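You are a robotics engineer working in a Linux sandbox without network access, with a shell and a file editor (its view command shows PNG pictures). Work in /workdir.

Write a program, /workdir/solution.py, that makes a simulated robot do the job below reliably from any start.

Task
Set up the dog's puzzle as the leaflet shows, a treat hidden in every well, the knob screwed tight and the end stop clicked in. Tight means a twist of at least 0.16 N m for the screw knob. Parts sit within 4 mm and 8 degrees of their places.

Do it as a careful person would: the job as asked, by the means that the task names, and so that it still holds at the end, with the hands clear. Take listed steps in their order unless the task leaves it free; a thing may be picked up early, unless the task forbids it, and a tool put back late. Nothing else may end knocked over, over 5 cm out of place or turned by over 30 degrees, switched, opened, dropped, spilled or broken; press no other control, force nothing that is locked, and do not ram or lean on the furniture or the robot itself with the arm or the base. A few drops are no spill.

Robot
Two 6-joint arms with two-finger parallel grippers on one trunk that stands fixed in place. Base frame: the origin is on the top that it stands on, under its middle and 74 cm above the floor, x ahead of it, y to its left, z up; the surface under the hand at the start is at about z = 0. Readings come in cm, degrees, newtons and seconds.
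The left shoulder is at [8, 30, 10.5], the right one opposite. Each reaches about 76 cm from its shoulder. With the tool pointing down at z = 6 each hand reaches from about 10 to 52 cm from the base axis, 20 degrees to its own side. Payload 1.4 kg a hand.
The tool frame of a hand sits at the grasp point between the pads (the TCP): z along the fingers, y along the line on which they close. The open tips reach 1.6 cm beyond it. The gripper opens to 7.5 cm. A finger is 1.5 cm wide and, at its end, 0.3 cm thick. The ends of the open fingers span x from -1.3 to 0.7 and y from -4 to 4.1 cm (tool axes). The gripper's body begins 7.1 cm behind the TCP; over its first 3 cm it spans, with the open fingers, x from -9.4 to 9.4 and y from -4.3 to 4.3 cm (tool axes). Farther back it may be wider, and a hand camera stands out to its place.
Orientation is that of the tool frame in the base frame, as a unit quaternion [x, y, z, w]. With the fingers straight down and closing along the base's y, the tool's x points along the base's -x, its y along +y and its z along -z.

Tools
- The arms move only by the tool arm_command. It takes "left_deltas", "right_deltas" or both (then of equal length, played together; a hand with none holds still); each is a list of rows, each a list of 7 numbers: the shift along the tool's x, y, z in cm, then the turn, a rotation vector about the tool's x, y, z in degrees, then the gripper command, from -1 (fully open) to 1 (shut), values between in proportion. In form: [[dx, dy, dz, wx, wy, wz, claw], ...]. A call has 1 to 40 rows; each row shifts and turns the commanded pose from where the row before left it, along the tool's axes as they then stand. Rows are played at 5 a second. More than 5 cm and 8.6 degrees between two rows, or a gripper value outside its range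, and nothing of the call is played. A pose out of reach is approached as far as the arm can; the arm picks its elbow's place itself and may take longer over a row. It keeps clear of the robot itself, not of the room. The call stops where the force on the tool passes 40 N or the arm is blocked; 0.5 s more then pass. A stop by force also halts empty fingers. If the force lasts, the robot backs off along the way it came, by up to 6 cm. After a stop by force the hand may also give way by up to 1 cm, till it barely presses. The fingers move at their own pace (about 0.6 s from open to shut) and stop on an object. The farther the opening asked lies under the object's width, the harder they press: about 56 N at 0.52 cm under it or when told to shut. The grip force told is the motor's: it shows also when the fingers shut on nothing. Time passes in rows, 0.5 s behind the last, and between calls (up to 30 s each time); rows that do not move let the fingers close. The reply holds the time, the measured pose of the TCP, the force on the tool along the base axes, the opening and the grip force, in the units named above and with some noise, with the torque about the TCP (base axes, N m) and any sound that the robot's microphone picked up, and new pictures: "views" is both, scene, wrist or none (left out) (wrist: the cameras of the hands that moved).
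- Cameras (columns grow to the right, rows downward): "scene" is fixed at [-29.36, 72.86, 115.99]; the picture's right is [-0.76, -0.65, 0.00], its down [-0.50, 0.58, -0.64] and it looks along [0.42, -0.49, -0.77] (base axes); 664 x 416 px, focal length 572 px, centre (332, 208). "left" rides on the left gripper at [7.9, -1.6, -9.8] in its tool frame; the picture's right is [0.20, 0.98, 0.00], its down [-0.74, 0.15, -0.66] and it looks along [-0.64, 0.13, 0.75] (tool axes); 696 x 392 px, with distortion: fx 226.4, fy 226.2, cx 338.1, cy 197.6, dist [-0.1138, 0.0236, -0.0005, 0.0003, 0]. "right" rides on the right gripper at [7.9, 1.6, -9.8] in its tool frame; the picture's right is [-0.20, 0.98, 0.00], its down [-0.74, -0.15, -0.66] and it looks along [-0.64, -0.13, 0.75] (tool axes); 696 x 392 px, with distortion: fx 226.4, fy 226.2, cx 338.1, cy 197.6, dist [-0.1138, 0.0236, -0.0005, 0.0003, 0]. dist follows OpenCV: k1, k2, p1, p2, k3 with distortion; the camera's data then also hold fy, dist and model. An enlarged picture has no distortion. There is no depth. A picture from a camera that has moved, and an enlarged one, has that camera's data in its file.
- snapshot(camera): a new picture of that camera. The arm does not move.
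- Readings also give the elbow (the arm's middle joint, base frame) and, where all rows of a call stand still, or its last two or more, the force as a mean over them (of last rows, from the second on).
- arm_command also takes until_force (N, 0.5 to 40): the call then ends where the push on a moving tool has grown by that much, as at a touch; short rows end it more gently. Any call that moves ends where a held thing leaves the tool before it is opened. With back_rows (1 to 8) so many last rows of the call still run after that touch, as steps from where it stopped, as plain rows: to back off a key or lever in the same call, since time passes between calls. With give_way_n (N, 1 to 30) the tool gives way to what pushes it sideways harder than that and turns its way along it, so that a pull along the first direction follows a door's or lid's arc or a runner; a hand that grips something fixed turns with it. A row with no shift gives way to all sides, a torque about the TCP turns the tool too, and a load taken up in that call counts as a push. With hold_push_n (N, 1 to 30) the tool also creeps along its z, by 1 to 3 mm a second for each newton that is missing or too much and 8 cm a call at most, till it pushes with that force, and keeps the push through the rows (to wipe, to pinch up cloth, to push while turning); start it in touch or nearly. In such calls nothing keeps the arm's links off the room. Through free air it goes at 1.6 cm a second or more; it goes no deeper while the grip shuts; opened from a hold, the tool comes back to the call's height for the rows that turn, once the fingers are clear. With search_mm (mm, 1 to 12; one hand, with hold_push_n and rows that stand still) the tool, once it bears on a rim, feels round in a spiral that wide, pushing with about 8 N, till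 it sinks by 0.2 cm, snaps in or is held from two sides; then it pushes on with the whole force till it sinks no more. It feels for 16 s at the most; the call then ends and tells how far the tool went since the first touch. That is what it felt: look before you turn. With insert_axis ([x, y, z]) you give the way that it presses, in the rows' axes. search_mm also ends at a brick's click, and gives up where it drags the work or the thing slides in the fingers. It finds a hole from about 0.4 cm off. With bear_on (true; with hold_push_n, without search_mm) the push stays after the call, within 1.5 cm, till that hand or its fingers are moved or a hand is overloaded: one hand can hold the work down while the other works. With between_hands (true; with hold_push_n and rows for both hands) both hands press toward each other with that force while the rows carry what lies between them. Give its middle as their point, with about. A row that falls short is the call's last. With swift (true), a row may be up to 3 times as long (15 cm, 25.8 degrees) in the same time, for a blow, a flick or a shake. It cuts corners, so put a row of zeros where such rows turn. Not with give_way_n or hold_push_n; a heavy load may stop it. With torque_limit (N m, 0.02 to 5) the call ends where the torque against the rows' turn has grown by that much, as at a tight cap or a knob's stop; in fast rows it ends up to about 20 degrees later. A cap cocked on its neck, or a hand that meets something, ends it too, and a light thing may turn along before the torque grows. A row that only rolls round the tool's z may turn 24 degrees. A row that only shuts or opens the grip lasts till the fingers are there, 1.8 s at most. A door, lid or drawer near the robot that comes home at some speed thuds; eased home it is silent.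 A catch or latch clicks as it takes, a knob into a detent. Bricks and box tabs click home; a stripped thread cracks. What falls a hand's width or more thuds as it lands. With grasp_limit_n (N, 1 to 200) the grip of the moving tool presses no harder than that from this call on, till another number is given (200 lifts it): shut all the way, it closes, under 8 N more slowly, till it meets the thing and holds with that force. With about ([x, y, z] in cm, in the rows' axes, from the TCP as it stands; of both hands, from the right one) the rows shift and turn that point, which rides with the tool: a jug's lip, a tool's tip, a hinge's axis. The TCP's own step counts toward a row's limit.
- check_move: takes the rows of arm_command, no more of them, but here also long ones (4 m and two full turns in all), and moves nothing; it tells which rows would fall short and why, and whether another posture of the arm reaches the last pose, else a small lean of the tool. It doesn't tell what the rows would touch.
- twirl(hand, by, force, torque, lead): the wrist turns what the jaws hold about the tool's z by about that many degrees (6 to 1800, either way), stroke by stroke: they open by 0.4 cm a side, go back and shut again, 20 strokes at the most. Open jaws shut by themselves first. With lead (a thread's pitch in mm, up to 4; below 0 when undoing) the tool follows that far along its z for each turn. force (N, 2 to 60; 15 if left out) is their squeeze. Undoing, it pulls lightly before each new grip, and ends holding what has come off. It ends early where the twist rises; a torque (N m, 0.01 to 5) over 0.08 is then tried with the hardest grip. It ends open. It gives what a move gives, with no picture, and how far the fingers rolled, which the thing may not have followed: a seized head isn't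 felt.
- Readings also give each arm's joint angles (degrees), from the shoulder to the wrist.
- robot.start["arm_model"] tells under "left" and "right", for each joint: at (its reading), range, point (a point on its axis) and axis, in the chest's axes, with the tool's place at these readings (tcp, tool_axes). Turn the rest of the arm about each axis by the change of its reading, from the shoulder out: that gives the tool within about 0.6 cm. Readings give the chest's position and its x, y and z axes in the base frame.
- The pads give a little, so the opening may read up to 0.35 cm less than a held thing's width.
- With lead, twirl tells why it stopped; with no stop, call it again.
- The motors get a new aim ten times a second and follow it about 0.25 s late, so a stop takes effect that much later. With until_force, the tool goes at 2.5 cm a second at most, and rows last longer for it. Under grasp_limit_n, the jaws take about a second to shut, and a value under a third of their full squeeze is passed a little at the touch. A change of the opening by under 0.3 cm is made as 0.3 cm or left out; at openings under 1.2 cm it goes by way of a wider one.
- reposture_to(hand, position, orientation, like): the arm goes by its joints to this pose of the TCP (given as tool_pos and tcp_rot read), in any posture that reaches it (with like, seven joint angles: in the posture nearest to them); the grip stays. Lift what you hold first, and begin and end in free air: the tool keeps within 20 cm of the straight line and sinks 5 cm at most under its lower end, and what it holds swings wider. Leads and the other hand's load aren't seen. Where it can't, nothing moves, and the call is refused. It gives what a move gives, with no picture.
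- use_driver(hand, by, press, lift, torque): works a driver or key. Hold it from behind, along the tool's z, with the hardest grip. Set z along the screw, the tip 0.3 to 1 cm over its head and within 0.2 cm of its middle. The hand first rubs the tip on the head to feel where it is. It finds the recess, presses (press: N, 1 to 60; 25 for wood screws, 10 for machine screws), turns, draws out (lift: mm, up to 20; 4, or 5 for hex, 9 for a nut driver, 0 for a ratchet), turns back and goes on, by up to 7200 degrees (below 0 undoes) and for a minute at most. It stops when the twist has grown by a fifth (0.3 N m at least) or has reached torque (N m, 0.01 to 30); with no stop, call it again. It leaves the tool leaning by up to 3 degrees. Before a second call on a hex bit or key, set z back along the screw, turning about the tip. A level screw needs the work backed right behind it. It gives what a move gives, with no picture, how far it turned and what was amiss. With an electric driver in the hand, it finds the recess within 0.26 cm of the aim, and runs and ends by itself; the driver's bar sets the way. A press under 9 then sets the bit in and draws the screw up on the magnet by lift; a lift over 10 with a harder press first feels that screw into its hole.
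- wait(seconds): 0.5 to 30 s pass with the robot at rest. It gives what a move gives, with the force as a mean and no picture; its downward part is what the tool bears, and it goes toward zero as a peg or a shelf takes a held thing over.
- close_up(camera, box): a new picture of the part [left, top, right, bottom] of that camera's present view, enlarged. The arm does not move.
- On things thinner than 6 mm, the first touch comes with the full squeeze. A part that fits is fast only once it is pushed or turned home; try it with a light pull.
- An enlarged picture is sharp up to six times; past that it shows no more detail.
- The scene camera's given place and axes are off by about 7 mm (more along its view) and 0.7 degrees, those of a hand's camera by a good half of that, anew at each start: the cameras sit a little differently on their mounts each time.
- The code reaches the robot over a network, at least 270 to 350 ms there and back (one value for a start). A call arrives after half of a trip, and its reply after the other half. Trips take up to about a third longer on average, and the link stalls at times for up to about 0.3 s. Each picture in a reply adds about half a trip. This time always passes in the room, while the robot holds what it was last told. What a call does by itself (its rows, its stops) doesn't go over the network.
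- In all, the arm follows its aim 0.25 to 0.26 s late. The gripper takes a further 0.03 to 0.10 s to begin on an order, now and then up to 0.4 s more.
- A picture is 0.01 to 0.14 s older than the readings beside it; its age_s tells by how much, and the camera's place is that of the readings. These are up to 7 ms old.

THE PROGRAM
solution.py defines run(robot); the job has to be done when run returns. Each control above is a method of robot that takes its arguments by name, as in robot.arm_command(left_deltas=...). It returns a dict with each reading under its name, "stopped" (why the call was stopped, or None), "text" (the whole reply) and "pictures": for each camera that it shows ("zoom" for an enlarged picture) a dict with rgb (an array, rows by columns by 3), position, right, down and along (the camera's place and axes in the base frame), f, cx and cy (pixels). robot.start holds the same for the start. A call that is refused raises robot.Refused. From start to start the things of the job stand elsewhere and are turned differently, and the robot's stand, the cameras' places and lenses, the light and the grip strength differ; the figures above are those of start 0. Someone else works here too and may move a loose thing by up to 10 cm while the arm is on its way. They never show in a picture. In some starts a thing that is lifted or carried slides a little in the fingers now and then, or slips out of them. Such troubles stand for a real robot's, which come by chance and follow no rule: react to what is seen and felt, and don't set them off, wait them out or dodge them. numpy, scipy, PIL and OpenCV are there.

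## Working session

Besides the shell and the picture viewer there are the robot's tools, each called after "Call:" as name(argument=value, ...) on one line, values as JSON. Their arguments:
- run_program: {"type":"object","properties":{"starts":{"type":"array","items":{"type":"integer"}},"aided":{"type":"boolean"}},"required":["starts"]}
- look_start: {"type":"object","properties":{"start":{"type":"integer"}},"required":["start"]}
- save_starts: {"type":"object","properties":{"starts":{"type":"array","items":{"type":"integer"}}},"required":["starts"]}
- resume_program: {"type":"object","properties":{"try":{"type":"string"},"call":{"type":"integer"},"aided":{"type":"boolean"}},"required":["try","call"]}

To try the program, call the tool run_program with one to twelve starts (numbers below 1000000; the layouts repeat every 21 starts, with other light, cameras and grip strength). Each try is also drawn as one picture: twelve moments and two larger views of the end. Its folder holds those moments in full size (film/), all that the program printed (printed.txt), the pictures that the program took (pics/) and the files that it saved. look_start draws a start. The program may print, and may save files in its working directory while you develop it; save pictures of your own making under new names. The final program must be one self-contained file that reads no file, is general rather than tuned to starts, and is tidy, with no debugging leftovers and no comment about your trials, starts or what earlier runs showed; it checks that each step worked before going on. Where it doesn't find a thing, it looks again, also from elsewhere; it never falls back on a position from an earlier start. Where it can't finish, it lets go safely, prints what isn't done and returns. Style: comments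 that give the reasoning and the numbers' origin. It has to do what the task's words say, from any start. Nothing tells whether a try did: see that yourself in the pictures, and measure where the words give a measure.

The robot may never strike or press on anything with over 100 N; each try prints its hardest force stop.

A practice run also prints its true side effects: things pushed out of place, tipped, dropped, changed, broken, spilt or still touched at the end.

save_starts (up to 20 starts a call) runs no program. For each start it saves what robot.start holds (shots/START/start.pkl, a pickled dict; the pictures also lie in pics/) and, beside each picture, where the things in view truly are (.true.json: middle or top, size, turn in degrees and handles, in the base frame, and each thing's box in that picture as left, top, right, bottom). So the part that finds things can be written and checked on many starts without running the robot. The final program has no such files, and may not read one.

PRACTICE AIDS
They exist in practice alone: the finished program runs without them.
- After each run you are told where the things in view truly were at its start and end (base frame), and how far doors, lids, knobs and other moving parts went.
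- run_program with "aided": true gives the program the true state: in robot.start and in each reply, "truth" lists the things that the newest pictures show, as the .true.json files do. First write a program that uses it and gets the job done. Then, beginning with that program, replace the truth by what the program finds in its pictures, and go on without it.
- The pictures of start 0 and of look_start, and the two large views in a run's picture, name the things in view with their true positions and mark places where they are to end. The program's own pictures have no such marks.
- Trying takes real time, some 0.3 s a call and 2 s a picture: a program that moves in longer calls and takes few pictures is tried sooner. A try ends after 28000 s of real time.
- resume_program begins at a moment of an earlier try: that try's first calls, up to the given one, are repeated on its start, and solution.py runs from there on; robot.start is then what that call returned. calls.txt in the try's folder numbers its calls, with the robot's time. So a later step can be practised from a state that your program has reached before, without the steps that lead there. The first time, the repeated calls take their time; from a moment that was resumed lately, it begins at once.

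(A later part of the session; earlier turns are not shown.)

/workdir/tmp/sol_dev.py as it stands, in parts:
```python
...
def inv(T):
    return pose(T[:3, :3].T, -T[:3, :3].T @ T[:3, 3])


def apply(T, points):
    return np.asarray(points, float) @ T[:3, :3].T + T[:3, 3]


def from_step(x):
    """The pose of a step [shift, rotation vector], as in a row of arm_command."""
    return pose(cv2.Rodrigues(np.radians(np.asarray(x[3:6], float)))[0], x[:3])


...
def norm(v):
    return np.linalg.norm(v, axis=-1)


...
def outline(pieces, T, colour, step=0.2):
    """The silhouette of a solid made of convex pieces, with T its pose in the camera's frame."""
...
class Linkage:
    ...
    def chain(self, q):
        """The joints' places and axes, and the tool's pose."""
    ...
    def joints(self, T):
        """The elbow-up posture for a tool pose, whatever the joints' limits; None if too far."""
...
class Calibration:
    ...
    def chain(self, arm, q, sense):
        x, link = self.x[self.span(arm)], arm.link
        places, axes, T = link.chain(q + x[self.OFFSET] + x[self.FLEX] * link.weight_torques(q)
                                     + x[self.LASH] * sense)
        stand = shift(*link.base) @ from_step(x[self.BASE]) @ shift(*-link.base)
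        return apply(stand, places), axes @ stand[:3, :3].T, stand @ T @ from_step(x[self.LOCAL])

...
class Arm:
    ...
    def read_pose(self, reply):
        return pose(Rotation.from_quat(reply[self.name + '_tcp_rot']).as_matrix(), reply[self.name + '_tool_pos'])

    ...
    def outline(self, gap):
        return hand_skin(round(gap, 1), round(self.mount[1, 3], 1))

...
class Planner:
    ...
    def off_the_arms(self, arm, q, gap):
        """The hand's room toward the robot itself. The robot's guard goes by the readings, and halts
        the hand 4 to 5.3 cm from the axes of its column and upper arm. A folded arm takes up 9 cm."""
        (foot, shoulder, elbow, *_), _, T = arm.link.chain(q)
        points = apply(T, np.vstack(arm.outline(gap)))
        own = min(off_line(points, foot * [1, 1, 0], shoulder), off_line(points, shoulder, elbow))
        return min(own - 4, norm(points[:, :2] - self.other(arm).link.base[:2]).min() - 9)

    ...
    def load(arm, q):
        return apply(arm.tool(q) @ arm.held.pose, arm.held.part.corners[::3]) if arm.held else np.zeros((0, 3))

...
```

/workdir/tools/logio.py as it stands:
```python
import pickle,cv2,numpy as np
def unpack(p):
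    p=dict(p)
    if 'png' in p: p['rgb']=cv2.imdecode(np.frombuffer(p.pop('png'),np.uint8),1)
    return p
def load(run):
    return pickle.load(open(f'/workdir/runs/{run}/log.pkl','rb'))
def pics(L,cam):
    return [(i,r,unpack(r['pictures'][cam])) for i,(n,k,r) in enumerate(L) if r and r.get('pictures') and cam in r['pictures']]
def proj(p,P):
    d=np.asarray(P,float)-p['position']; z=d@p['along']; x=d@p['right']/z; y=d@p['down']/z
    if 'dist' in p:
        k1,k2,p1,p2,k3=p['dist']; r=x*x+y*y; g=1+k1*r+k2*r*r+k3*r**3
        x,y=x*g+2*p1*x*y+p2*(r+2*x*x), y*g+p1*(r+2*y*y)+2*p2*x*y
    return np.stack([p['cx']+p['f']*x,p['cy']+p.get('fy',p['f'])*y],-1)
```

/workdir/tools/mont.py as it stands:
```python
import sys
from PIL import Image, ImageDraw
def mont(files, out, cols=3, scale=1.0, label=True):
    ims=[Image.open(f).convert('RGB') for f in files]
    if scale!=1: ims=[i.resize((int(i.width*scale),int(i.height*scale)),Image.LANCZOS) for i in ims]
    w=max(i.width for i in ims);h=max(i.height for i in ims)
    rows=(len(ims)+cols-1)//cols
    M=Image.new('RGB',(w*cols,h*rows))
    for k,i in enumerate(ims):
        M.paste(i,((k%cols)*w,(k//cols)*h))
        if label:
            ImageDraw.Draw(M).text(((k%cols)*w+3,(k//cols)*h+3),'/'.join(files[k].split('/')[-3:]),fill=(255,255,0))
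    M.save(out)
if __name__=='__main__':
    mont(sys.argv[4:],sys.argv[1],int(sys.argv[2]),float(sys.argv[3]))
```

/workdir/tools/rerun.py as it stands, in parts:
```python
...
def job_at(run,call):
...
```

View /workdir/runs/020_start14/film.png

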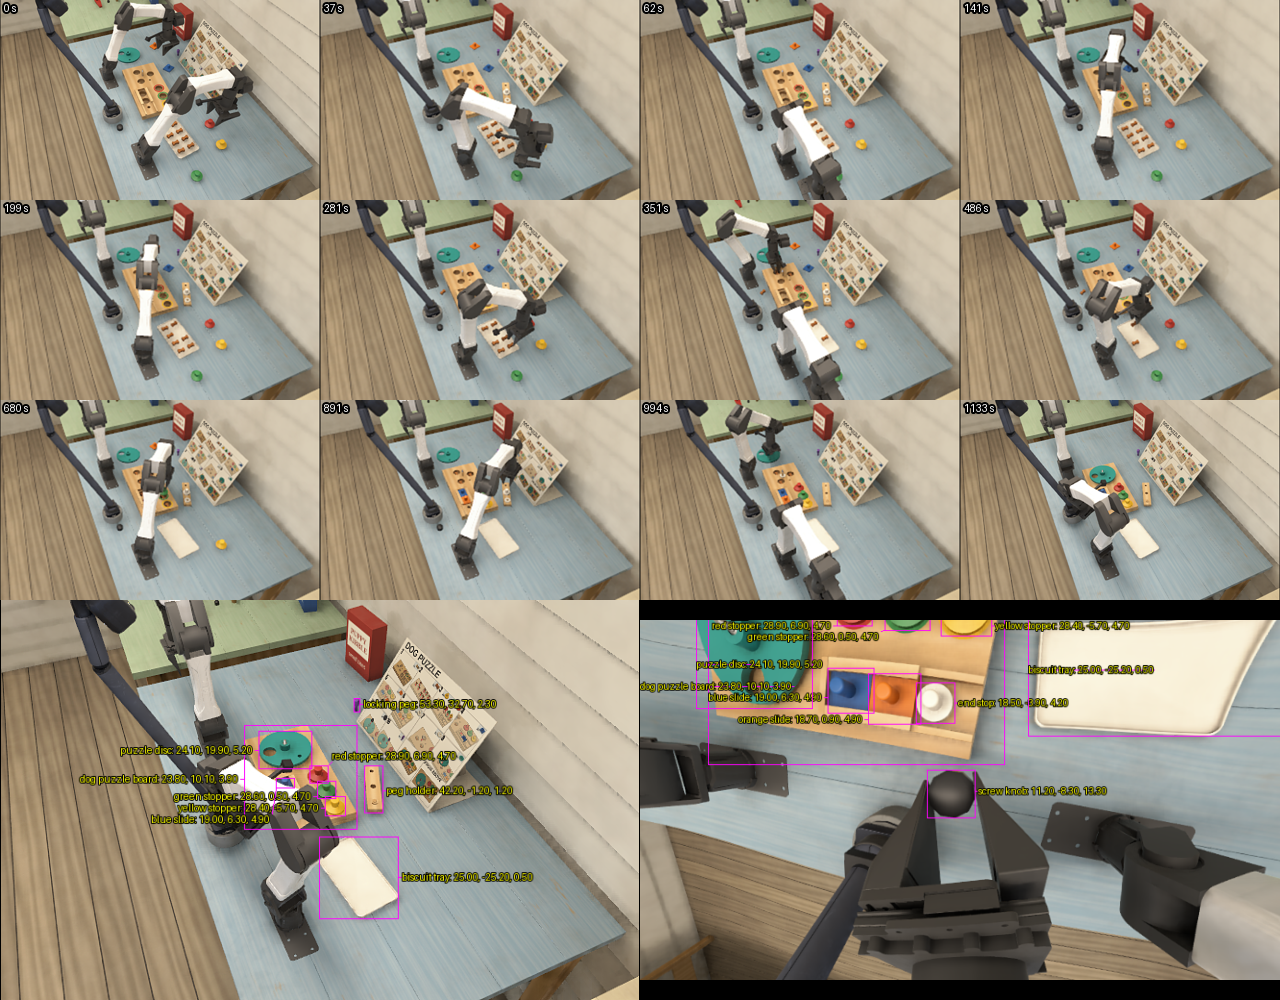

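```bash
cd /workdir && cat tmp/t8.py; cat tmp/mast.py | head -30; cat > tmp/t25.py <<'E'
from rerun import *
run='020_start14'
job=job_at(run,472); arm=job.arms[1]
L=[e for e in load(run) if e[0]!='note']
def show(q,gap,tag):
    places,axes,T=arm.link.chain(q)
    tips,body=[apply(T,p) for p in arm.outline(gap)]
    P=np.vstack([tips,body]); k=norm(P[:,:2]).argmin()
    print(tag,'q',q.round(0),'tool',T[:3,3].round(1),'nearest to the axis',P[k].round(1),'%.1f'%norm(P[k,:2]),'tool frame',apply(inv(T),P[k]).round(1),'hub',places[4].round(1),'wrist',places[3].round(1),'own %.1f'%job.planner.off_the_arms(arm,q,gap))
for i in (470,472,473,474,475,477,479,491):
    n,k,r=L[i]; q=arm.link.joints(arm.read_pose(r)); show(q,r['right_finger_gap'],i)
for i in (473,475,477,479):
    T=arm.read_pose(L[i-1][2])
    print(i)
    for j,row in enumerate(L[i][1]['right_deltas'][:22]):
        T=T@from_step(row[:6]); show(arm.link.joints(T),3.1,'   row %d'%(j+1))
E
PYTHONPATH=tools:tmp:$PYTHONPATH python3 tmp/t25.py | cut -c1-230
```

```text
import sys,glob,re; sys.path[:0]=['/workdir/tools']
from dev import *
import types
np.set_printoptions(precision=1,suppress=True,linewidth=200)
for run in sys.argv[1:]:
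    L=[x for x in load(run) if x[0]!='note']
    fix=lambda r:dict(r,pictures={k:unpack(p) for k,p in (r.get('pictures') or {}).items()})
    st=fix(L[0][2]); W=World(); R=types.SimpleNamespace(start=st); A={n:Arm(R,n,W.calibration) for n in ('left','right')}
    ok=[]
    for i,(n,k,r) in enumerate(L):
        for name,a in A.items():
            if name+'_deltas' in k:
                r=dict(r,pictures={}); a.take(r); tips,body,links=a.skin(a.q,a.gap); P=np.vstack([tips,body]); d=norm(P[:,:2]-a.link.base[:2])
                m=[l for l in r['text'].split('\n') if 'out of reach' in l]
                if m: print(run,i,len(k[name+'_deltas']),a.q,'%.2f'%d.min(),P[d.argmin()],m[0][52:190])
                elif d.min()<7.5: ok.append((round(d.min(),2),round(P[d.argmin()][2],1),round(a.q[5])))
    print(run,'ok',[tuple(map(float,o)) for o in sorted(set(ok))[:8]])
import sys; sys.path.insert(0,'/workdir/tools')
from dev import *
for r,us,b in (('008_start0',[(232,137),(385,5)],(208,195)),('008_start13',[(822-531,497-333),(620-531,340-333)],(840-531,560-333))):
    v=zooms(r)[0][1]
    for u in us:
        d=v.pose[:3,:3]@v.rays(np.array(u)/.8); print(r,v.pose[:3,3]-d*v.pose[1,3]/d[1])
    print(v.at_height(np.array(b)/.8,2))
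470 q [ 141.  -16.  153.   28.   30. -110.] tool [-4.  -6.6  3.6] nearest to the axis [-1.9 -4.9 17. ] 5.2 tool frame [  9.3   0.2 -10. ] hub [ -7.9 -18.8  15.1] wrist [ -6.4 -20.   22.2] own 8.8
472 q [ 140.  -21.  149.   35.   29. -110.] tool [-3.9 -6.5  6.1] nearest to the axis [-1.5 -4.7 19.4] 5.0 tool frame [  9.4   0.2 -10. ] hub [ -7.6 -18.7  17.7] wrist [ -5.9 -20.   24.8] own 8.7
473 q [124. -15. 143.  43.  31. -95.] tool [ 4.1 -5.1  6.8] nearest to the axis [-0.  -3.7 12.7] 3.7 tool frame [ 0.9 -4.3 -5.9] hub [ -4.8 -13.9  18.5] wrist [ -4.2 -14.9  25.9] own 9.8
474 q [124. -17. 139.  49.  31. -96.] tool [ 4.2 -5.1  8.7] nearest to the axis [ 0.1 -3.6 14.6] 3.6 tool frame [ 0.9 -4.3 -5.9] hub [ -4.8 -13.8  20.5] wrist [ -4.1 -14.7  27.8] own 9.9
475 q [114. -16. 122.  67.  28. -87.] tool [ 7.6 -5.  15.1] nearest to the axis [ 1.3 -3.4 21.5] 3.6 tool frame [-1.9 -4.8 -7.5] hub [ -2.5 -11.1  27.6] wrist [ -2.2 -12.   34.9] own 12.7
477 q [114. -16. 122.  67.  28. -87.] tool [ 7.6 -5.  15.1] nearest to the axis [ 1.4 -3.4 21.5] 3.6 tool frame [-1.9 -4.8 -7.5] hub [ -2.5 -11.2  27.6] wrist [ -2.1 -12.   34.9] own 12.7
479 q [114. -17. 122.  67.  28. -87.] tool [ 7.6 -5.1 15.1] nearest to the axis [ 1.4 -3.4 21.5] 3.7 tool frame [-1.9 -4.8 -7.5] hub [ -2.5 -11.2  27.6] wrist [ -2.1 -12.1  34.9] own 12.7
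491 q [114. -16. 122.  67.  28. -86.] tool [ 7.6 -5.  15.2] nearest to the axis [ 1.4 -3.3 21.6] 3.6 tool frame [-1.9 -4.8 -7.5] hub [ -2.5 -11.1  27.7] wrist [ -2.1 -12.   35. ] own 12.8
473
   row 1 q [ 140.  -23.  147.   39.   29. -111.] tool [-3.8 -6.4  7.6] nearest to the axis [-1.3 -4.7 20.9] 4.9 tool frame [  9.4   0.2 -10. ] hub [ -7.4 -18.7  19.2] wrist [ -5.8 -20.   26.2] own 8.6
   row 2 q [ 140.  -25.  143.   44.   29. -111.] tool [-3.8 -6.4  9.3] nearest to the axis [-1.3 -4.7 22.6] 4.9 tool frame [  9.4   0.2 -10. ] hub [ -7.4 -18.7  20.8] wrist [ -5.8 -20.   27.9] own 8.7
   row 3 q [ 140.  -26.  140.   49.   29. -111.] tool [-3.8 -6.4 11. ] nearest to the axis [-1.3 -4.7 24.3] 4.9 tool frame [ 9.3  0.2 -9.9] hub [ -7.4 -18.7  22.5] wrist [ -5.7 -20.1  29.6] own 9.1
   row 4 q [ 140.  -26.  137.   53.   29. -111.] tool [-3.8 -6.4 12.7] nearest to the axis [-1.3 -4.7 26. ] 4.9 tool frame [ 9.3  0.2 -9.9] hub [ -7.4 -18.7  24.2] wrist [ -5.7 -20.1  31.3] own 9.5
   row 5 q [ 140.  -27.  133.   57.   29. -111.] tool [-3.8 -6.4 14.3] nearest to the axis [-1.3 -4.7 27.7] 4.9 tool frame [ 9.3  0.2 -9.9] hub [ -7.4 -18.7  25.9] wrist [ -5.7 -20.1  33. ] own 9.7
   row 6 q [ 140.  -27.  129.   60.   29. -111.] tool [-3.7 -6.4 16. ] nearest to the axis [-1.3 -4.7 29.3] 4.9 tool frame [  9.3   0.2 -10. ] hub [ -7.3 -18.7  27.6] wrist [ -5.7 -20.1  34.6] own 10.2
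   row 7 q [ 140.  -27.  129.   60.   29. -111.] tool [-3.7 -6.4 16. ] nearest to the axis [-1.3 -4.7 29.3] 4.9 tool frame [  9.3   0.2 -10. ] hub [ -7.3 -18.7  27.6] wrist [ -5.7 -20.1  34.6] own 10.2
   row 8 q [ 136.  -24.  128.   61.   30. -107.] tool [-1.7 -5.7 15.6] nearest to the axis [ 0.9 -4.3 28.9] 4.4 tool frame [ 9.4  0.2 -9.9] hub [ -7.  -17.3  27.2] wrist [ -5.7 -18.5  34.4] own 10.5
   row 9 q [ 132.  -23.  128.   62.   31. -103.] tool [ 0.3 -5.3 15.5] nearest to the axis [-0.3 -3.  14.7] 3.0 tool frame [ 0.7 -1.8  1.6] hub [ -6.4 -16.   27.1] wrist [ -5.3 -17.2  34.3] own 10.7
   row 10 q [128. -21. 127.  63.  31. -99.] tool [ 2.3 -5.  15.3] nearest to the axis [ 2.  -2.6 14.6] 3.3 tool frame [ 0.7 -1.8  1.6] hub [ -5.7 -14.9  26.9] wrist [ -4.8 -16.   34.2] own 11.0
   row 11 q [124. -19. 126.  64.  32. -95.] tool [ 4.4 -4.9 15.2] nearest to the axis [ 0.2 -3.5 21.1] 3.5 tool frame [ 0.9 -4.2 -5.9] hub [ -4.8 -13.7  26.8] wrist [ -4.2 -14.7  34.1] own 11.3
   row 12 q [124. -19. 126.  64.  32. -95.] tool [ 4.4 -4.9 15.2] nearest to the axis [ 0.2 -3.5 21.1] 3.5 tool frame [ 0.9 -4.2 -5.9] hub [ -4.8 -13.7  26.8] wrist [ -4.2 -14.7  34.1] own 11.3
   row 13 q [124. -19. 131.  59.  32. -95.] tool [ 4.4 -5.  13. ] nearest to the axis [-0.5 -3.6 19.8] 3.6 tool frame [ 0.9 -4.8 -6.9] hub [ -4.8 -13.8  24.6] wrist [ -4.2 -14.7  31.9] own 10.7
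   row 14 q [124. -18. 135.  55.  32. -95.] tool [ 4.4 -5.1 11.2] nearest to the axis [-0.5 -3.6 17.9] 3.7 tool frame [ 0.9 -4.8 -6.9] hub [ -4.8 -13.8  22.8] wrist [ -4.2 -14.8  30.1] own 10.2
   row 15 q [124. -17. 138.  50.  32. -95.] tool [ 4.5 -5.1  9.4] nearest to the axis [-0.4 -3.7 16.1] 3.7 tool frame [ 0.9 -4.8 -6.9] hub [ -4.8 -13.9  20.9] wrist [ -4.1 -14.8  28.2] own 9.8
   row 16 q [124. -16. 142.  45.  32. -95.] tool [ 4.5 -5.1  7.5] nearest to the axis [-0.4 -3.7 14.3] 3.8 tool frame [ 0.9 -4.8 -6.9] hub [ -4.7 -13.9  19.1] wrist [ -4.1 -14.9  26.4] own 9.6
   row 17 q [124. -14. 145.  40.  32. -95.] tool [ 4.5 -5.2  5.7] nearest to the axis [-0.4 -3.8 12.4] 3.8 tool frame [ 0.9 -4.8 -6.9] hub [ -4.7 -14.   17.3] wrist [ -4.1 -14.9  24.6] own 9.7
   row 18 q [124. -11. 148.  35.  32. -95.] tool [ 4.4 -5.3  3.9] nearest to the axis [-0.5 -3.9 10.6] 3.9 tool frame [ 0.9 -4.8 -6.9] hub [ -4.8 -14.1  15.4] wrist [ -4.1 -15.   22.7] own 9.9
   row 19 q [124. -11. 148.  35.  32. -95.] tool [ 4.4 -5.3  3.9] nearest to the axis [-0.5 -3.9 10.6] 3.9 tool frame [ 0.9 -4.8 -6.9] hub [ -4.8 -14.1  15.4] wrist [ -4.1 -15.   22.7] own 9.9
   row 20 q [124. -11. 148.  35.  32. -95.] tool [ 4.4 -5.3  3.9] nearest to the axis [-0.5 -3.9 10.6] 3.9 tool frame [ 0.9 -4.8 -6.9] hub [ -4.8 -14.1  15.4] wrist [ -4.1 -15.   22.7] own 9.9
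475
   row 1 q [124. -18. 136.  53.  31. -96.] tool [ 4.2 -5.  10.5] nearest to the axis [ 0.2 -3.6 16.4] 3.6 tool frame [ 0.9 -4.2 -5.9] hub [ -4.8 -13.8  22.3] wrist [ -4.1 -14.7  29.6] own 10.1
   row 2 q [123. -19. 132.  58.  31. -96.] tool [ 4.3 -5.  12.2] nearest to the axis [ 0.2 -3.6 18.1] 3.6 tool frame [ 0.9 -4.2 -5.9] hub [ -4.7 -13.7  24. ] wrist [ -4.1 -14.7  31.3] own 10.6
   row 3 q [123. -19. 129.  62.  31. -96.] tool [ 4.3 -5.  13.9] nearest to the axis [-0.5 -3.6 20.8] 3.6 tool frame [ 0.9 -4.8 -6.9] hub [ -4.7 -13.7  25.7] wrist [ -4.1 -14.7  33. ] own 11.0
   row 4 q [123. -20. 125.  66.  31. -96.] tool [ 4.3 -5.  15.7] nearest to the axis [-0.5 -3.6 22.5] 3.6 tool frame [ 0.9 -4.8 -6.9] hub [ -4.7 -13.7  27.5] wrist [ -4.1 -14.7  34.8] own 11.4
   row 5 q [123. -20. 125.  66.  31. -96.] tool [ 4.3 -5.  15.7] nearest to the axis [-0.5 -3.6 22.5] 3.6 tool frame [ 0.9 -4.8 -6.9] hub [ -4.7 -13.7  27.5] wrist [ -4.1 -14.7  34.8] own 11.4
   row 6 q [121. -19. 124.  66.  30. -93.] tool [ 5.1 -5.  15.4] nearest to the axis [ 0.6 -3.2 22.3] 3.2 tool frame [ 0.9 -4.8 -6.9] hub [ -4.2 -12.9  27.4] wrist [ -3.7 -13.8  34.8] own 11.8
   row 7 q [118. -17. 123.  67.  29. -91.] tool [ 6.  -5.  15.1] nearest to the axis [ 1.8 -2.8 22.1] 3.3 tool frame [ 0.9 -4.8 -6.9] hub [ -3.7 -12.1  27.4] wrist [ -3.2 -13.   34.7] own 12.2
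   row 8 q [116. -17. 123.  67.  28. -88.] tool [ 6.9 -5.1 15. ] nearest to the axis [ 0.5 -3.6 21.3] 3.6 tool frame [-1.9 -4.8 -7.5] hub [ -3.  -11.5  27.5] wrist [ -2.6 -12.3  34.8] own 12.5
   row 9 q [114. -16. 122.  67.  27. -86.] tool [ 7.7 -5.1 14.9] nearest to the axis [ 0.8 -3.5 21.1] 3.6 tool frame [-2.8 -4.8 -7.7] hub [ -2.3 -10.9  27.6] wrist [ -2.  -11.7  35. ] own 12.8
   row 10 q [111. -15. 121.  68.  26. -84.] tool [ 8.6 -5.3 14.8] nearest to the axis [ 0.5 -3.3 19.7] 3.3 tool frame [-4.7 -4.8 -6.9] hub [ -1.6 -10.3  27.7] wrist [ -1.3 -11.1  35.1] own 13.1
   row 11 q [109. -15. 120.  68.  26. -82.] tool [ 9.4 -5.4 14.7] nearest to the axis [ 0.5 -3.1 20.1] 3.2 tool frame [-5.7 -4.8 -7.7] hub [-0.9 -9.7 27.8] wrist [ -0.6 -10.5  35.2] own 13.5
   row 12 q [106. -14. 120.  68.  25. -79.] tool [10.2 -5.6 14.6] nearest to the axis [ 0.1 -2.6 19.1] 2.6 tool frame [-7.5 -4.8 -7.3] hub [-0.1 -9.2 27.9] wrist [ 0.2 -9.9 35.3] own 13.6
   row 13 q [104. -13. 119.  69.  24. -77.] tool [11.  -5.8 14.5] nearest to the axis [ 0.4 -2.  18.7] 2.0 tool frame [-8.5 -4.8 -7.1] hub [ 0.8 -8.7 28. ] wrist [ 1.  -9.4 35.4] own 13.8
   row 14 q [101. -12. 118.  69.  23. -75.] tool [11.8 -6.  14.4] nearest to the axis [ 0.6 -1.4 19. ] 1.5 tool frame [-9.4 -4.8 -7.6] hub [ 1.6 -8.2 28.1] wrist [ 1.8 -8.9 35.4] own 13.9
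   row 15 q [ 99. -12. 117.  69.  22. -72.] tool [12.6 -6.3 14.3] nearest to the axis [ 1.3 -1.  20.4] 1.7 tool frame [-9.4 -4.8 -9. ] hub [ 2.5 -7.7 28.2] wrist [ 2.6 -8.4 35.5] own 14.0
   row 16 q [ 96. -11. 117.  70.  21. -70.] tool [13.3 -6.5 14.2] nearest to the axis [ 2.6 -0.5 20.6] 2.7 tool frame [-9.4 -4.8 -9. ] hub [ 3.5 -7.3 28.2] wrist [ 3.5 -7.9 35.6] own 13.9
   row 17 q [ 94. -10. 116.  70.  20. -68.] tool [14.1 -6.8 14.1] nearest to the axis [ 3.4 -1.8 20.3] 3.9 tool frame [-9.4 -2.9 -9. ] hub [ 4.4 -6.9 28.3] wrist [ 4.5 -7.5 35.7] own 13.8
   row 18 q [ 91. -10. 115.  70.  20. -65.] tool [14.8 -7.1 14. ] nearest to the axis [ 4.3 -2.2 20.2] 4.9 tool frame [-9.4 -1.9 -9. ] hub [ 5.4 -6.6 28.4] wrist [ 5.4 -7.2 35.8] own 13.7
   row 19 q [ 89.  -9. 114.  71.  19. -63.] tool [15.5 -7.5 13.9] nearest to the axis [ 5.5 -1.8 20.4] 5.8 tool frame [-9.4 -1.9 -9. ] hub [ 6.4 -6.3 28.5] wrist [ 6.4 -6.8 35.8] own 13.7
   row 20 q [ 87.  -8. 114.  71.  18. -61.] tool [16.1 -7.8 13.8] nearest to the axis [ 5.3 -3.8 19.9] 6.5 tool frame [-9.4  1.  -9. ] hub [ 7.4 -6.1 28.5] wrist [ 7.4 -6.6 35.9] own 13.6
   row 21 q [ 84.  -7. 113.  71.  17. -59.] tool [16.8 -8.2 13.7] nearest to the axis [ 5.3 -4.9 19.6] 7.2 tool frame [-9.4  2.9 -9. ] hub [ 8.5 -5.9 28.6] wrist [ 8.5 -6.3 36. ] own 13.6
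   row 22 q [ 82.  -7. 112.  72.  16. -56.] tool [17.4 -8.5 13.6] nearest to the axis [ 5.7 -5.1 19.6] 7.7 tool frame [-9.4  3.8 -9. ] hub [ 9.6 -5.7 28.7] wrist [ 9.5 -6.1 36. ] own 13.6
477
   row 1 q [112. -16. 122.  67.  27. -84.] tool [ 8.3 -5.1 14.8] nearest to the axis [ 0.2 -3.4 19.7] 3.4 tool frame [-4.7 -4.8 -6.9] hub [ -1.9 -10.5  27.5] wrist [ -1.5 -11.4  34.9] own 13.1
   row 2 q [110. -15. 121.  66.  26. -82.] tool [ 9.1 -5.2 14.5] nearest to the axis [ 1.2 -2.9 19.6] 3.1 tool frame [-4.7 -4.8 -6.9] hub [-1.2 -9.9 27.5] wrist [ -0.9 -10.8  34.8] own 13.5
   row 3 q [107. -14. 121.  66.  25. -79.] tool [ 9.8 -5.4 14.2] nearest to the axis [-0.4 -2.7 18.8] 2.8 tool frame [-7.5 -4.8 -7.3] hub [-0.5 -9.5 27.4] wrist [ -0.2 -10.3  34.8] own 13.6
   row 4 q [105. -14. 121.  66.  24. -77.] tool [10.5 -5.6 14. ] nearest to the axis [-0.2 -2.2 18.2] 2.2 tool frame [-8.5 -4.8 -7.1] hub [ 0.3 -9.  27.4] wrist [ 0.5 -9.9 34.7] own 13.7
   row 5 q [103. -13. 121.  66.  23. -74.] tool [11.3 -5.9 13.7] nearest to the axis [-0.1 -1.7 18.4] 1.7 tool frame [-9.4 -4.8 -7.6] hub [ 1.1 -8.6 27.3] wrist [ 1.3 -9.4 34.7] own 13.7
   row 6 q [101. -13. 120.  66.  22. -72.] tool [11.9 -6.2 13.4] nearest to the axis [ 0.6 -1.4 19.7] 1.5 tool frame [-9.4 -4.8 -9. ] hub [ 1.9 -8.2 27.2] wrist [ 2.1 -9.  34.6] own 13.7
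   row 7 q [ 98. -12. 120.  66.  22. -69.] tool [12.6 -6.5 13.1] nearest to the axis [ 1.8 -0.9 19.7] 2.0 tool frame [-9.4 -4.8 -9. ] hub [ 2.8 -7.9 27.2] wrist [ 2.9 -8.6 34.5] own 13.5
   row 8 q [ 96. -12. 120.  66.  21. -67.] tool [13.2 -6.8 12.8] nearest to the axis [ 3.  -0.4 19.7] 3.0 tool frame [-9.4 -4.8 -9. ] hub [ 3.6 -7.6 27.1] wrist [ 3.7 -8.3 34.4] own 13.3
   row 9 q [ 94. -11. 119.  66.  20. -64.] tool [13.9 -7.2 12.6] nearest to the axis [ 3.6 -1.8 19.2] 4.0 tool frame [-9.4 -2.9 -9. ] hub [ 4.5 -7.3 27. ] wrist [ 4.5 -8.  34.4] own 13.2
   row 10 q [ 91. -11. 119.  66.  19. -62.] tool [14.4 -7.5 12.3] nearest to the axis [ 4.4 -2.2 19. ] 4.9 tool frame [-9.4 -1.9 -9. ] hub [ 5.4 -7.  26.9] wrist [ 5.4 -7.7 34.3] own 13.0
   row 11 q [ 89. -10. 119.  66.  18. -59.] tool [15.  -7.9 12. ] nearest to the axis [ 4.6 -3.5 18.5] 5.8 tool frame [-9.4  0.  -9. ] hub [ 6.3 -6.8 26.8] wrist [ 6.3 -7.5 34.2] own 12.9
   row 12 q [ 87.  -9. 119.  66.  17. -57.] tool [15.5 -8.2 11.8] nearest to the axis [ 5.1 -3.9 18.3] 6.4 tool frame [-9.4  1.  -9. ] hub [ 7.3 -6.6 26.8] wrist [ 7.2 -7.3 34.1] own 12.8
   row 13 q [ 85.  -9. 118.  66.  16. -55.] tool [16.1 -8.6 11.5] nearest to the axis [ 4.9 -4.9 17.8] 7.0 tool frame [-9.4  2.9 -9. ] hub [ 8.2 -6.5 26.7] wrist [ 8.1 -7.1 34. ] own 12.7
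   row 14 q [ 82.  -8. 118.  66.  15. -52.] tool [16.5 -9.  11.3] nearest to the axis [ 5.2 -5.1 17.6] 7.3 tool frame [-9.4  3.8 -9. ] hub [ 9.2 -6.4 26.6] wrist [ 9.1 -6.9 34. ] own 12.7
   row 15 q [ 80.  -8. 118.  66.  14. -50.] tool [17.  -9.3 11. ] nearest to the axis [ 6.1 -4.7 17.6] 7.7 tool frame [-9.4  3.8 -9. ] hub [10.1 -6.3 26.5] wrist [10.  -6.9 33.9] own 12.3
   row 16 q [ 78.  -7. 118.  66.  13. -47.] tool [17.5 -9.7 10.8] nearest to the axis [ 7.1 -4.3 17.6] 8.3 tool frame [-9.4  3.8 -9. ] hub [11.1 -6.3 26.4] wrist [11.  -6.8 33.8] own 11.7
   row 17 q [ 76.  -7. 117.  66.  12. -45.] tool [ 17.9 -10.1  10.5] nearest to the axis [ 8.1 -3.9 17.6] 9.0 tool frame [-9.4  3.8 -9. ] hub [12.1 -6.3 26.3] wrist [12.  -6.8 33.7] own 11.2
   row 18 q [ 73.  -6. 117.  66.  11. -42.] tool [ 18.3 -10.4  10.3] nearest to the axis [ 9.2 -3.5 17.6] 9.8 tool frame [-9.4  3.8 -9. ] hub [13.1 -6.4 26.2] wrist [13.  -6.8 33.6] own 10.7
   row 19 q [ 71.  -6. 117.  66.  10. -40.] tool [ 18.7 -10.8  10.1] nearest to the axis [10.3 -3.2 17.6] 10.8 tool frame [-9.4  3.8 -9. ] hub [14.1 -6.5 26.1] wrist [14.  -6.9 33.5] own 10.2
   row 20 q [ 69.  -5. 117.  66.   9. -37.] tool [ 19.1 -11.2   9.9] nearest to the axis [11.4 -3.  17.6] 11.8 tool frame [-9.4  3.8 -9. ] hub [15.1 -6.7 26. ] wrist [15.  -7.  33.4] own 9.7
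   row 21 q [ 66.  -4. 116.  66.   9. -35.] tool [ 19.5 -11.5   9.7] nearest to the axis [12.6 -2.8 17.5] 12.9 tool frame [-9.4  3.8 -9. ] hub [16.1 -6.9 25.9] wrist [16.  -7.2 33.3] own 9.2
   row 22 q [ 64.  -4. 116.  66.   8. -32.] tool [ 19.8 -11.8   9.5] nearest to the axis [13.1 -4.7 17.5] 13.9 tool frame [-7.5  4.8 -9. ] hub [17.1 -7.1 25.8] wrist [17.  -7.4 33.2] own 8.8
479
   row 1 q [109. -14. 121.  66.  28. -86.] tool [ 9.6 -4.6 15. ] nearest to the axis [ 0.3 -2.9 19.8] 2.9 tool frame [-5.7 -4.8 -7.7] hub [-1.1 -9.6 27.5] wrist [ -0.8 -10.4  34.8] own 13.5
   row 2 q [104. -12. 120.  66.  28. -84.] tool [11.7 -4.6 14.7] nearest to the axis [ 0.4 -2.  17.7] 2.0 tool frame [-8.5 -4.8 -7.1] hub [ 0.5 -8.4 27.2] wrist [ 0.7 -9.2 34.6] own 13.9
   row 3 q [ 99. -11. 119.  66.  29. -83.] tool [13.9 -4.8 14.4] nearest to the axis [ 1.1 -1.3 18.7] 1.7 tool frame [-9.4 -4.8 -9. ] hub [ 2.3 -7.3 26.9] wrist [ 2.4 -8.  34.3] own 14.4
   row 4 q [ 94.  -9. 118.  66.  29. -82.] tool [16.  -5.2 14.1] nearest to the axis [ 3.7 -0.3 18.4] 3.7 tool frame [-9.4 -4.8 -9. ] hub [ 4.3 -6.4 26.6] wrist [ 4.3 -7.  34. ] own 14.8
   row 5 q [ 89.  -7. 118.  66.  29. -81.] tool [18.1 -5.7 13.8] nearest to the axis [ 4.6 -3.6 24.8] 5.9 tool frame [ -7.   -1.5 -16. ] hub [ 6.3 -5.7 26.3] wrist [ 6.3 -6.2 33.7] own 15.2
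   row 6 q [ 84.  -5. 117.  65.  29. -79.] tool [20.2 -6.5 13.4] nearest to the axis [ 7.  -2.9 24.4] 7.6 tool frame [ -7.   -1.5 -16. ] hub [ 8.5 -5.1 26. ] wrist [ 8.4 -5.5 33.4] own 15.5
   row 7 q [ 79.  -3. 116.  65.  29. -78.] tool [22.3 -7.4 13.1] nearest to the axis [ 9.5 -2.4 24. ] 9.8 tool frame [ -7.   -1.5 -16. ] hub [10.7 -4.8 25.6] wrist [10.7 -5.1 33. ] own 15.8
   row 8 q [ 74.  -2. 115.  65.  29. -77.] tool [24.3 -8.5 12.7] nearest to the axis [10.7 -4.9 23.2] 11.8 tool frame [ -7.    1.5 -16. ] hub [13.1 -4.7 25.2] wrist [13.  -4.8 32.6] own 16.1
   row 9 q [ 69.   0. 114.  65.  29. -76.] tool [26.2 -9.8 12.3] nearest to the axis [13.1 -4.7 22.8] 14.0 tool frame [ -7.    1.5 -16. ] hub [15.5 -4.8 24.8] wrist [15.5 -4.8 32.2] own 16.3
   row 10 q [ 64.   2. 114.  65.  29. -74.] tool [ 28.  -11.3  11.9] nearest to the axis [15.6 -4.8 22.4] 16.3 tool frame [ -7.    1.5 -16. ] hub [17.9 -5.1 24.3] wrist [17.9 -5.1 31.7] own 16.5
   row 11 q [ 59.   4. 113.  64.  29. -73.] tool [ 29.8 -12.9  11.4] nearest to the axis [18.1 -5.1 21.9] 18.8 tool frame [ -7.    1.5 -16. ] hub [20.3 -5.7 23.9] wrist [20.4 -5.6 31.3] own 16.6
   row 12 q [ 55.   6. 112.  64.  29. -72.] tool [ 31.4 -14.8  11. ] nearest to the axis [20.5 -5.7 21.4] 21.3 tool frame [ -7.    1.5 -16. ] hub [22.8 -6.5 23.4] wrist [22.9 -6.3 30.8] own 16.8
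   row 13 q [ 50.   7. 111.  64.  29. -71.] tool [ 32.8 -16.7  10.5] nearest to the axis [23.  -6.6 20.9] 23.9 tool frame [ -7.    1.5 -16. ] hub [25.1 -7.6 22.9] wrist [25.3 -7.3 30.3] own 16.9
   row 14 q [ 45.   9. 110.  64.  30. -69.] tool [ 34.1 -18.9  10. ] nearest to the axis [24.7 -9.5 12.8] 26.5 tool frame [-9.4  3.8 -9. ] hub [27.4 -8.9 22.3] wrist [27.7 -8.6 29.7] own 17.1
   row 15 q [ 40.  11. 109.  64.  30. -68.] tool [ 35.2 -21.1   9.5] nearest to the axis [ 26.8 -10.8  12.3] 28.9 tool frame [-9.4  3.8 -9. ] hub [ 29.6 -10.4  21.8] wrist [ 30.  -10.1  29.2] own 17.2
   row 16 q [ 35.  13. 109.  64.  30. -67.] tool [ 36.1 -23.5   9. ] nearest to the axis [ 28.9 -12.3  11.7] 31.4 tool frame [-9.4  3.8 -9. ] hub [ 31.7 -12.2  21.2] wrist [ 32.2 -11.9  28.6] own 17.4
   row 17 q [ 30.  15. 108.  63.  30. -66.] tool [ 36.8 -26.    8.4] nearest to the axis [ 30.8 -14.1  11.1] 33.9 tool frame [-9.4  3.8 -9. ] hub [ 33.7 -14.2  20.6] wrist [ 34.3 -13.9  28. ] own 17.6
   row 18 q [ 25.  16. 107.  63.  30. -64.] tool [ 37.3 -28.5   7.8] nearest to the axis [ 31.6 -17.7  11.3] 36.3 tool frame [-7.5  4.8 -9. ] hub [ 35.4 -16.5  20. ] wrist [ 36.2 -16.1  27.4] own 17.7
   row 19 q [ 25.  16. 107.  63.  30. -64.] tool [ 37.3 -28.5   7.8] nearest to the axis [ 31.6 -17.7  11.3] 36.3 tool frame [-7.5  4.8 -9. ] hub [ 35.4 -16.5  20. ] wrist [ 36.2 -16.1  27.4] own 17.7
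   row 20 q [ 25.  18. 110.  60.  30. -64.] tool [ 36.9 -28.7   6.1] nearest to the axis [ 31.3 -17.9   9.6] 36.0 tool frame [-7.5  4.8 -9. ] hub [ 35.2 -16.6  18.2] wrist [ 36.  -16.2  25.6] own 17.7
   row 21 q [ 25.  19. 112.  57.  30. -64.] tool [ 36.9 -28.7   4.7] nearest to the axis [ 31.2 -17.9   8.2] 36.0 tool frame [-7.5  4.8 -9. ] hub [ 35.1 -16.6  16.8] wrist [ 36.  -16.2  24.1] own 17.7
   row 22 q [ 25.  20. 113.  54.  30. -64.] tool [ 36.8 -28.7   3.3] nearest to the axis [ 31.2 -17.9   6.8] 36.0 tool frame [-7.5  4.8 -9. ] hub [ 35.1 -16.6  15.4] wrist [ 36.  -16.2  22.7] own 17.8
```

```bash
cd /workdir && awk '/GOAL/{n=NR} {a[NR]=$0} END{for(i=n;i<=NR;i++)print a[i]}' runs/020_start15/dbg.txt | cut -c1-180 | grep -v "update\|grip\|recover" | head -24; echo; awk '/GOAL/{n=NR} {a[NR]=$0} END{for(i=n;i<=NR;i++)print a[i]}' runs/020_start16/dbg.txt | cut -c1-180 | grep -v "update\|viewpoint\|see_board" | head -50; grep -n "loose end stop" runs/020_start16/dbg.txt
```

```text
[447 1028] GOAL screw knob
[447 1028]   plan screw knob [57.  2.  0.] tilt 0 None None
[447 1028] SETBACK no hand can take it to its place
[450 1035]   plan screw knob [  7.5 -21.8   1.5] tilt 90 None None
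[450 1035] SETBACK no hand can take it to its place
[453 1039]   viewpoint [  8.48 -21.87] right
[456 1052]     see_board None
[456 1052]   plan screw knob [56.7  1.8  0. ] tilt 0 ('left', 'cost 13.2 lean 30') (array([32.5, 49.5]), 0)
[460 1072]     see_board None
[461 1072]     measure #59 screw knob 128/133 step [ 0.07 -0.02 -0.06 -0.02  0.05  3.51] z -0.06 vs truth None
[461 1072]     measure #60 screw knob 127/133 step [ 0.06 -0.03 -0.05  0.   -0.   -8.38] z -0.05 vs truth None
[461 1072]     measure #61 screw knob 125/133 step [ 0.06 -0.05 -0.06  0.01  0.05 15.46] z -0.06 vs truth None
[461 1072]     blend [-0.04  0.01 -0.02 -0.    0.    0.  ] surprise 0.2
[461 1072]   plan screw knob [56.9  2.1 -0. ] tilt 0 None None
[461 1072] SETBACK no hand can take it to its place
[464 1078]   viewpoint [56.89  2.09] left
[466 1086]     see_board None
[466 1086]   plan screw knob [56.9  2.1  0. ] tilt 0 None None
[466 1086] SETBACK no hand can take it to its place
[469 1091]   viewpoint [56.87  2.1 ] right
[472 1104]   plan screw knob [56.9  2.   0. ] tilt 0 None None
[472 1104] SETBACK no hand can take it to its place
[475 1110]   viewpoint [56.89  1.98] right
[477 1112]   plan screw knob [56.9  1.9  0. ] tilt 0 None None

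[341 781] GOAL end stop
[352 814]   plan end stop [  1.2 -82.2   1. ] tilt 0 ('right', 'cost 1.8 lean 22') None
[355 817]     measure #45 end stop 54/164 step [-0.02  0.22  0.3  -0.03 -0.02 -0.  ] z 1.25 vs truth None
[355 817] SETBACK it isn't what it seemed
[355 817]   recover right 3.64 None
[358 822]     grip (3.64,) gap 3.64 force 0.1
[411 963]   plan end stop [47.6 30.6  0.4] tilt 39 None None
[411 963] SETBACK no hand can take it to its place
[411 963]   recover left 5.02 None
[414 969]     grip (5.02,) gap 5.02 force 0.0
[416 970]   plan end stop [47.5 30.4  0.4] tilt 39 None None
[416 970] SETBACK no hand can take it to its place
[416 970]   recover left 5.02 None
[419 976]     grip (5.02,) gap 5.02 force 0.1
[431 1009]   plan end stop [48.5 30.6  0. ] tilt 0 ('left', 'cost 9.2 lean -30') None
[434 1020]     measure #46 end stop 52/114 step [ 0.07 -0.3   0.63  0.02 -0.01  0.  ] z 0.63 vs truth None
[434 1020] SETBACK it isn't what it seemed
[434 1020]   recover left 3.5 None
[437 1026]     grip (3.5,) gap 3.5 force 0.2
[481 1156]   search_board False [ 28.32  24.42 -94.32]
[499 1226]   plan end stop [22.8 -7.1  2.7] tilt 120 ('left', 'cost 44.5 lean 42') (array([28. , 50.5]), 39)
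[504 1246]     measure #47 end stop 33/170 step [ -0.03  -0.22   1.18   5.75 -37.77  21.81] z 1.92 vs truth None
[504 1246] SETBACK it isn't what it seemed
[504 1246]   recover left 5.81 None
[507 1252]     grip (5.81,) gap 5.81 force 0.0
[544 1381]   search_board False [ 28.33  24.44 -94.31]
[559 1430]   search_board False [ 28.33  24.43 -94.31]
[597 1535] SETBACK it isn't to be seen
[597 1535]   recover left 5.81 None
[600 1539]     grip (5.81,) gap 5.81 force 0.0
[654 1720]   search_board False [ 28.33  24.44 -94.31]
[690 1821] SETBACK it isn't to be seen
[690 1821]   recover left 5.81 None
[693 1825]     grip (5.81,) gap 5.81 force 0.0
[732 1958]   search_board False [ 28.33  24.44 -94.31]
[747 2007]   search_board False [ 28.33  24.44 -94.31]
[783 2109] SETBACK it isn't to be seen
[783 2109]   recover left 5.81 None
[786 2113]     grip (5.81,) gap 5.81 force 0.1
[840 2296]   search_board False [ 28.35  24.44 -94.32]
[876 2399] SETBACK it isn't to be seen
[876 2399]   recover left 5.81 None
[879 2404]     grip (5.81,) gap 5.81 force 0.0
[933 2584]   search_board False [ 28.35  24.44 -94.32]
[969 2685] SETBACK it isn't to be seen
[969 2685]   recover left 5.81 None
[972 2690]     grip (5.81,) gap 5.81 force 0.0
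[1026 2870]   search_board False [ 28.35  24.44 -94.33]
[1062 2972] SETBACK it isn't to be seen
[1062 2972]   recover left 5.81 None
31:[36 178]    loose end stop [23.8 -4.1  0. ] 0 q0.60 d20 lean 0 
```

View /workdir/runs/020_start16/film.png

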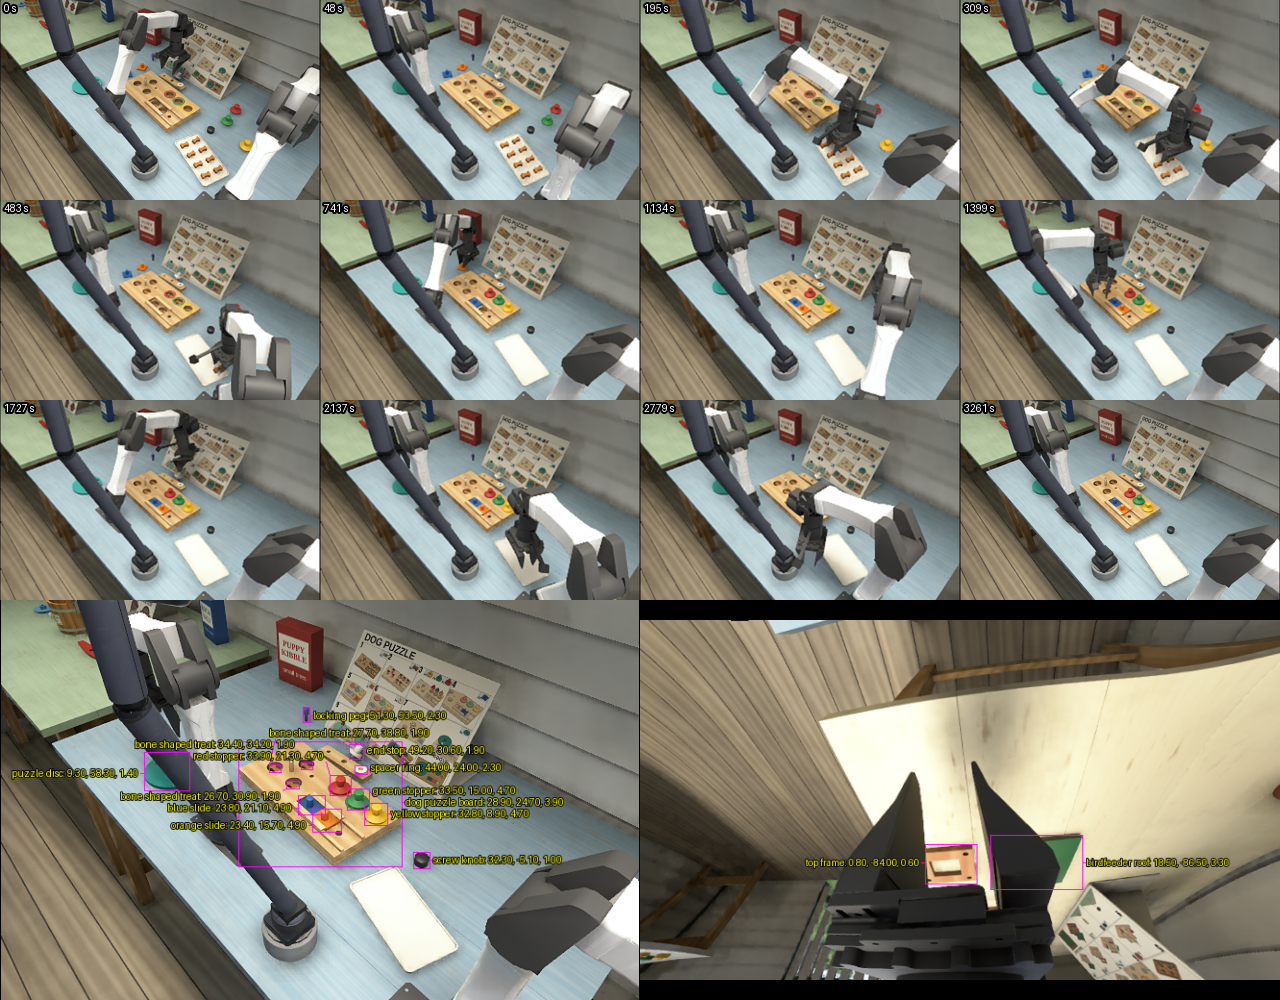

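```bash
cd /workdir && python3 tools/mont.py tmp/a.png 2 1 runs/020_start16/dbg/045.jpg runs/020_start16/dbg/046.jpg runs/020_start16/dbg/047.jpg runs/020_start16/dbg/001.jpg; python3 - <<'E'
import json,glob
for s in range(20):
    T=json.load(open(glob.glob('/workdir/shots/%d/pics/*scene.true.json'%s)[0]))
    T=T if isinstance(T,list) else T.get('things',T)
    d={t['name']:t for t in T}
    print(s,*['%s %s'%(n[:5],[round(v) for v in d[n].get('centre',d[n].get('top',[0]))]) for n in ('end stop','peg holder','spacer ring','screw knob','locking peg') if n in d])
E
```

```text
0 space [46, -5, 2]
1 space [40, 25, 2]
2 space [46, 16, 2]
3 space [44, -19, 2]
4 space [42, -20, 2]
5 space [44, 10, 2]
6 space [49, 3, 2]
7 space [41, -17, 2]
8 space [44, -19, 2]
9 space [43, 23, 2]
10 space [43, 13, 2]
11 space [46, -4, 2]
12 space [46, -23, 2]
13 space [44, -6, 2] locki [55, 24, 2]
14 space [40, -7, 2] locki [53, 33, 2]
15 space [44, 23, 2]
16 space [44, 24, 2]
17 space [39, -24, 2]
18 space [40, -20, 2]
19 space [47, 7, 2] locki [44, 25, 2]
```

View /workdir/tmp/a.png

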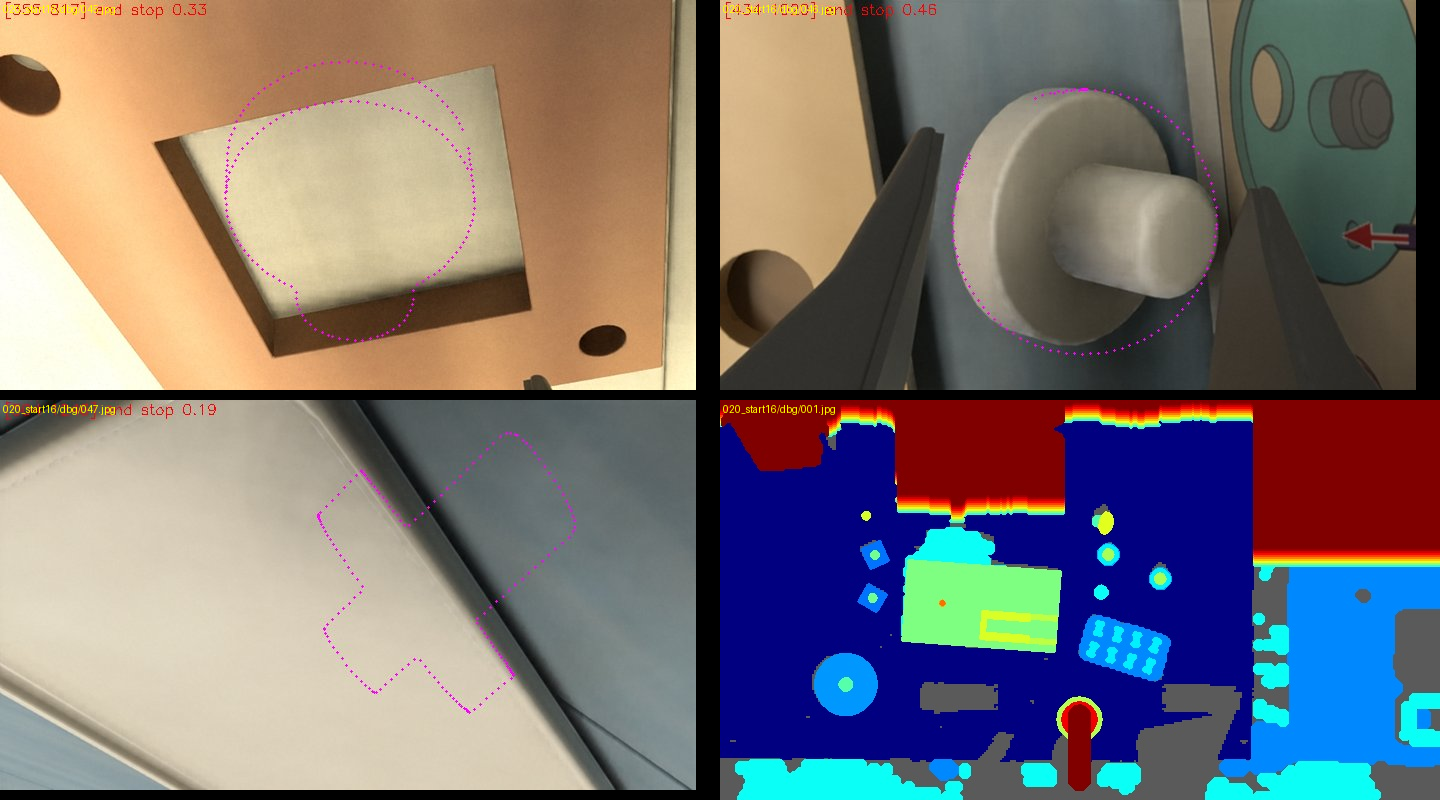

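```bash
cd /workdir && cat > tmp/t26.py <<'E'
from dev import *
import sys
name=sys.argv[1]
for run in sys.argv[2:]:
    L=[e for e in load(run) if e[0]!='note']; last=None
    for i,(n,k,r) in enumerate(L):
        for t in (r or {}).get('truth') or []:
            if name in t['name']:
                c=(tuple(round(v,1) for v in t.get('centre',t.get('top'))),t.get('tilt'))
                if last is None or norm(np.array(c[0])-last[0])>0.3: print(run,i,r.get('time'),c); last=c
E
PYTHONPATH=tools:tmp:$PYTHONPATH python3 tmp/t26.py "end stop" 020_start16 020_start15 020_start14 020_start17 | head -30; python3 - <<'E'
import cv2
ims=[cv2.imread('/workdir/runs/020_start16/film/'+f) for f in ('00_0s.png','01_48s.png')]
print(ims[0].shape)
import numpy as np
cv2.imwrite('/workdir/tmp/a.png',np.hstack([cv2.resize(i[60:260,250:480],None,fx=3,fy=3,interpolation=cv2.INTER_CUBIC) for i in ims]))
E
```

```text
(400, 640, 3)
```

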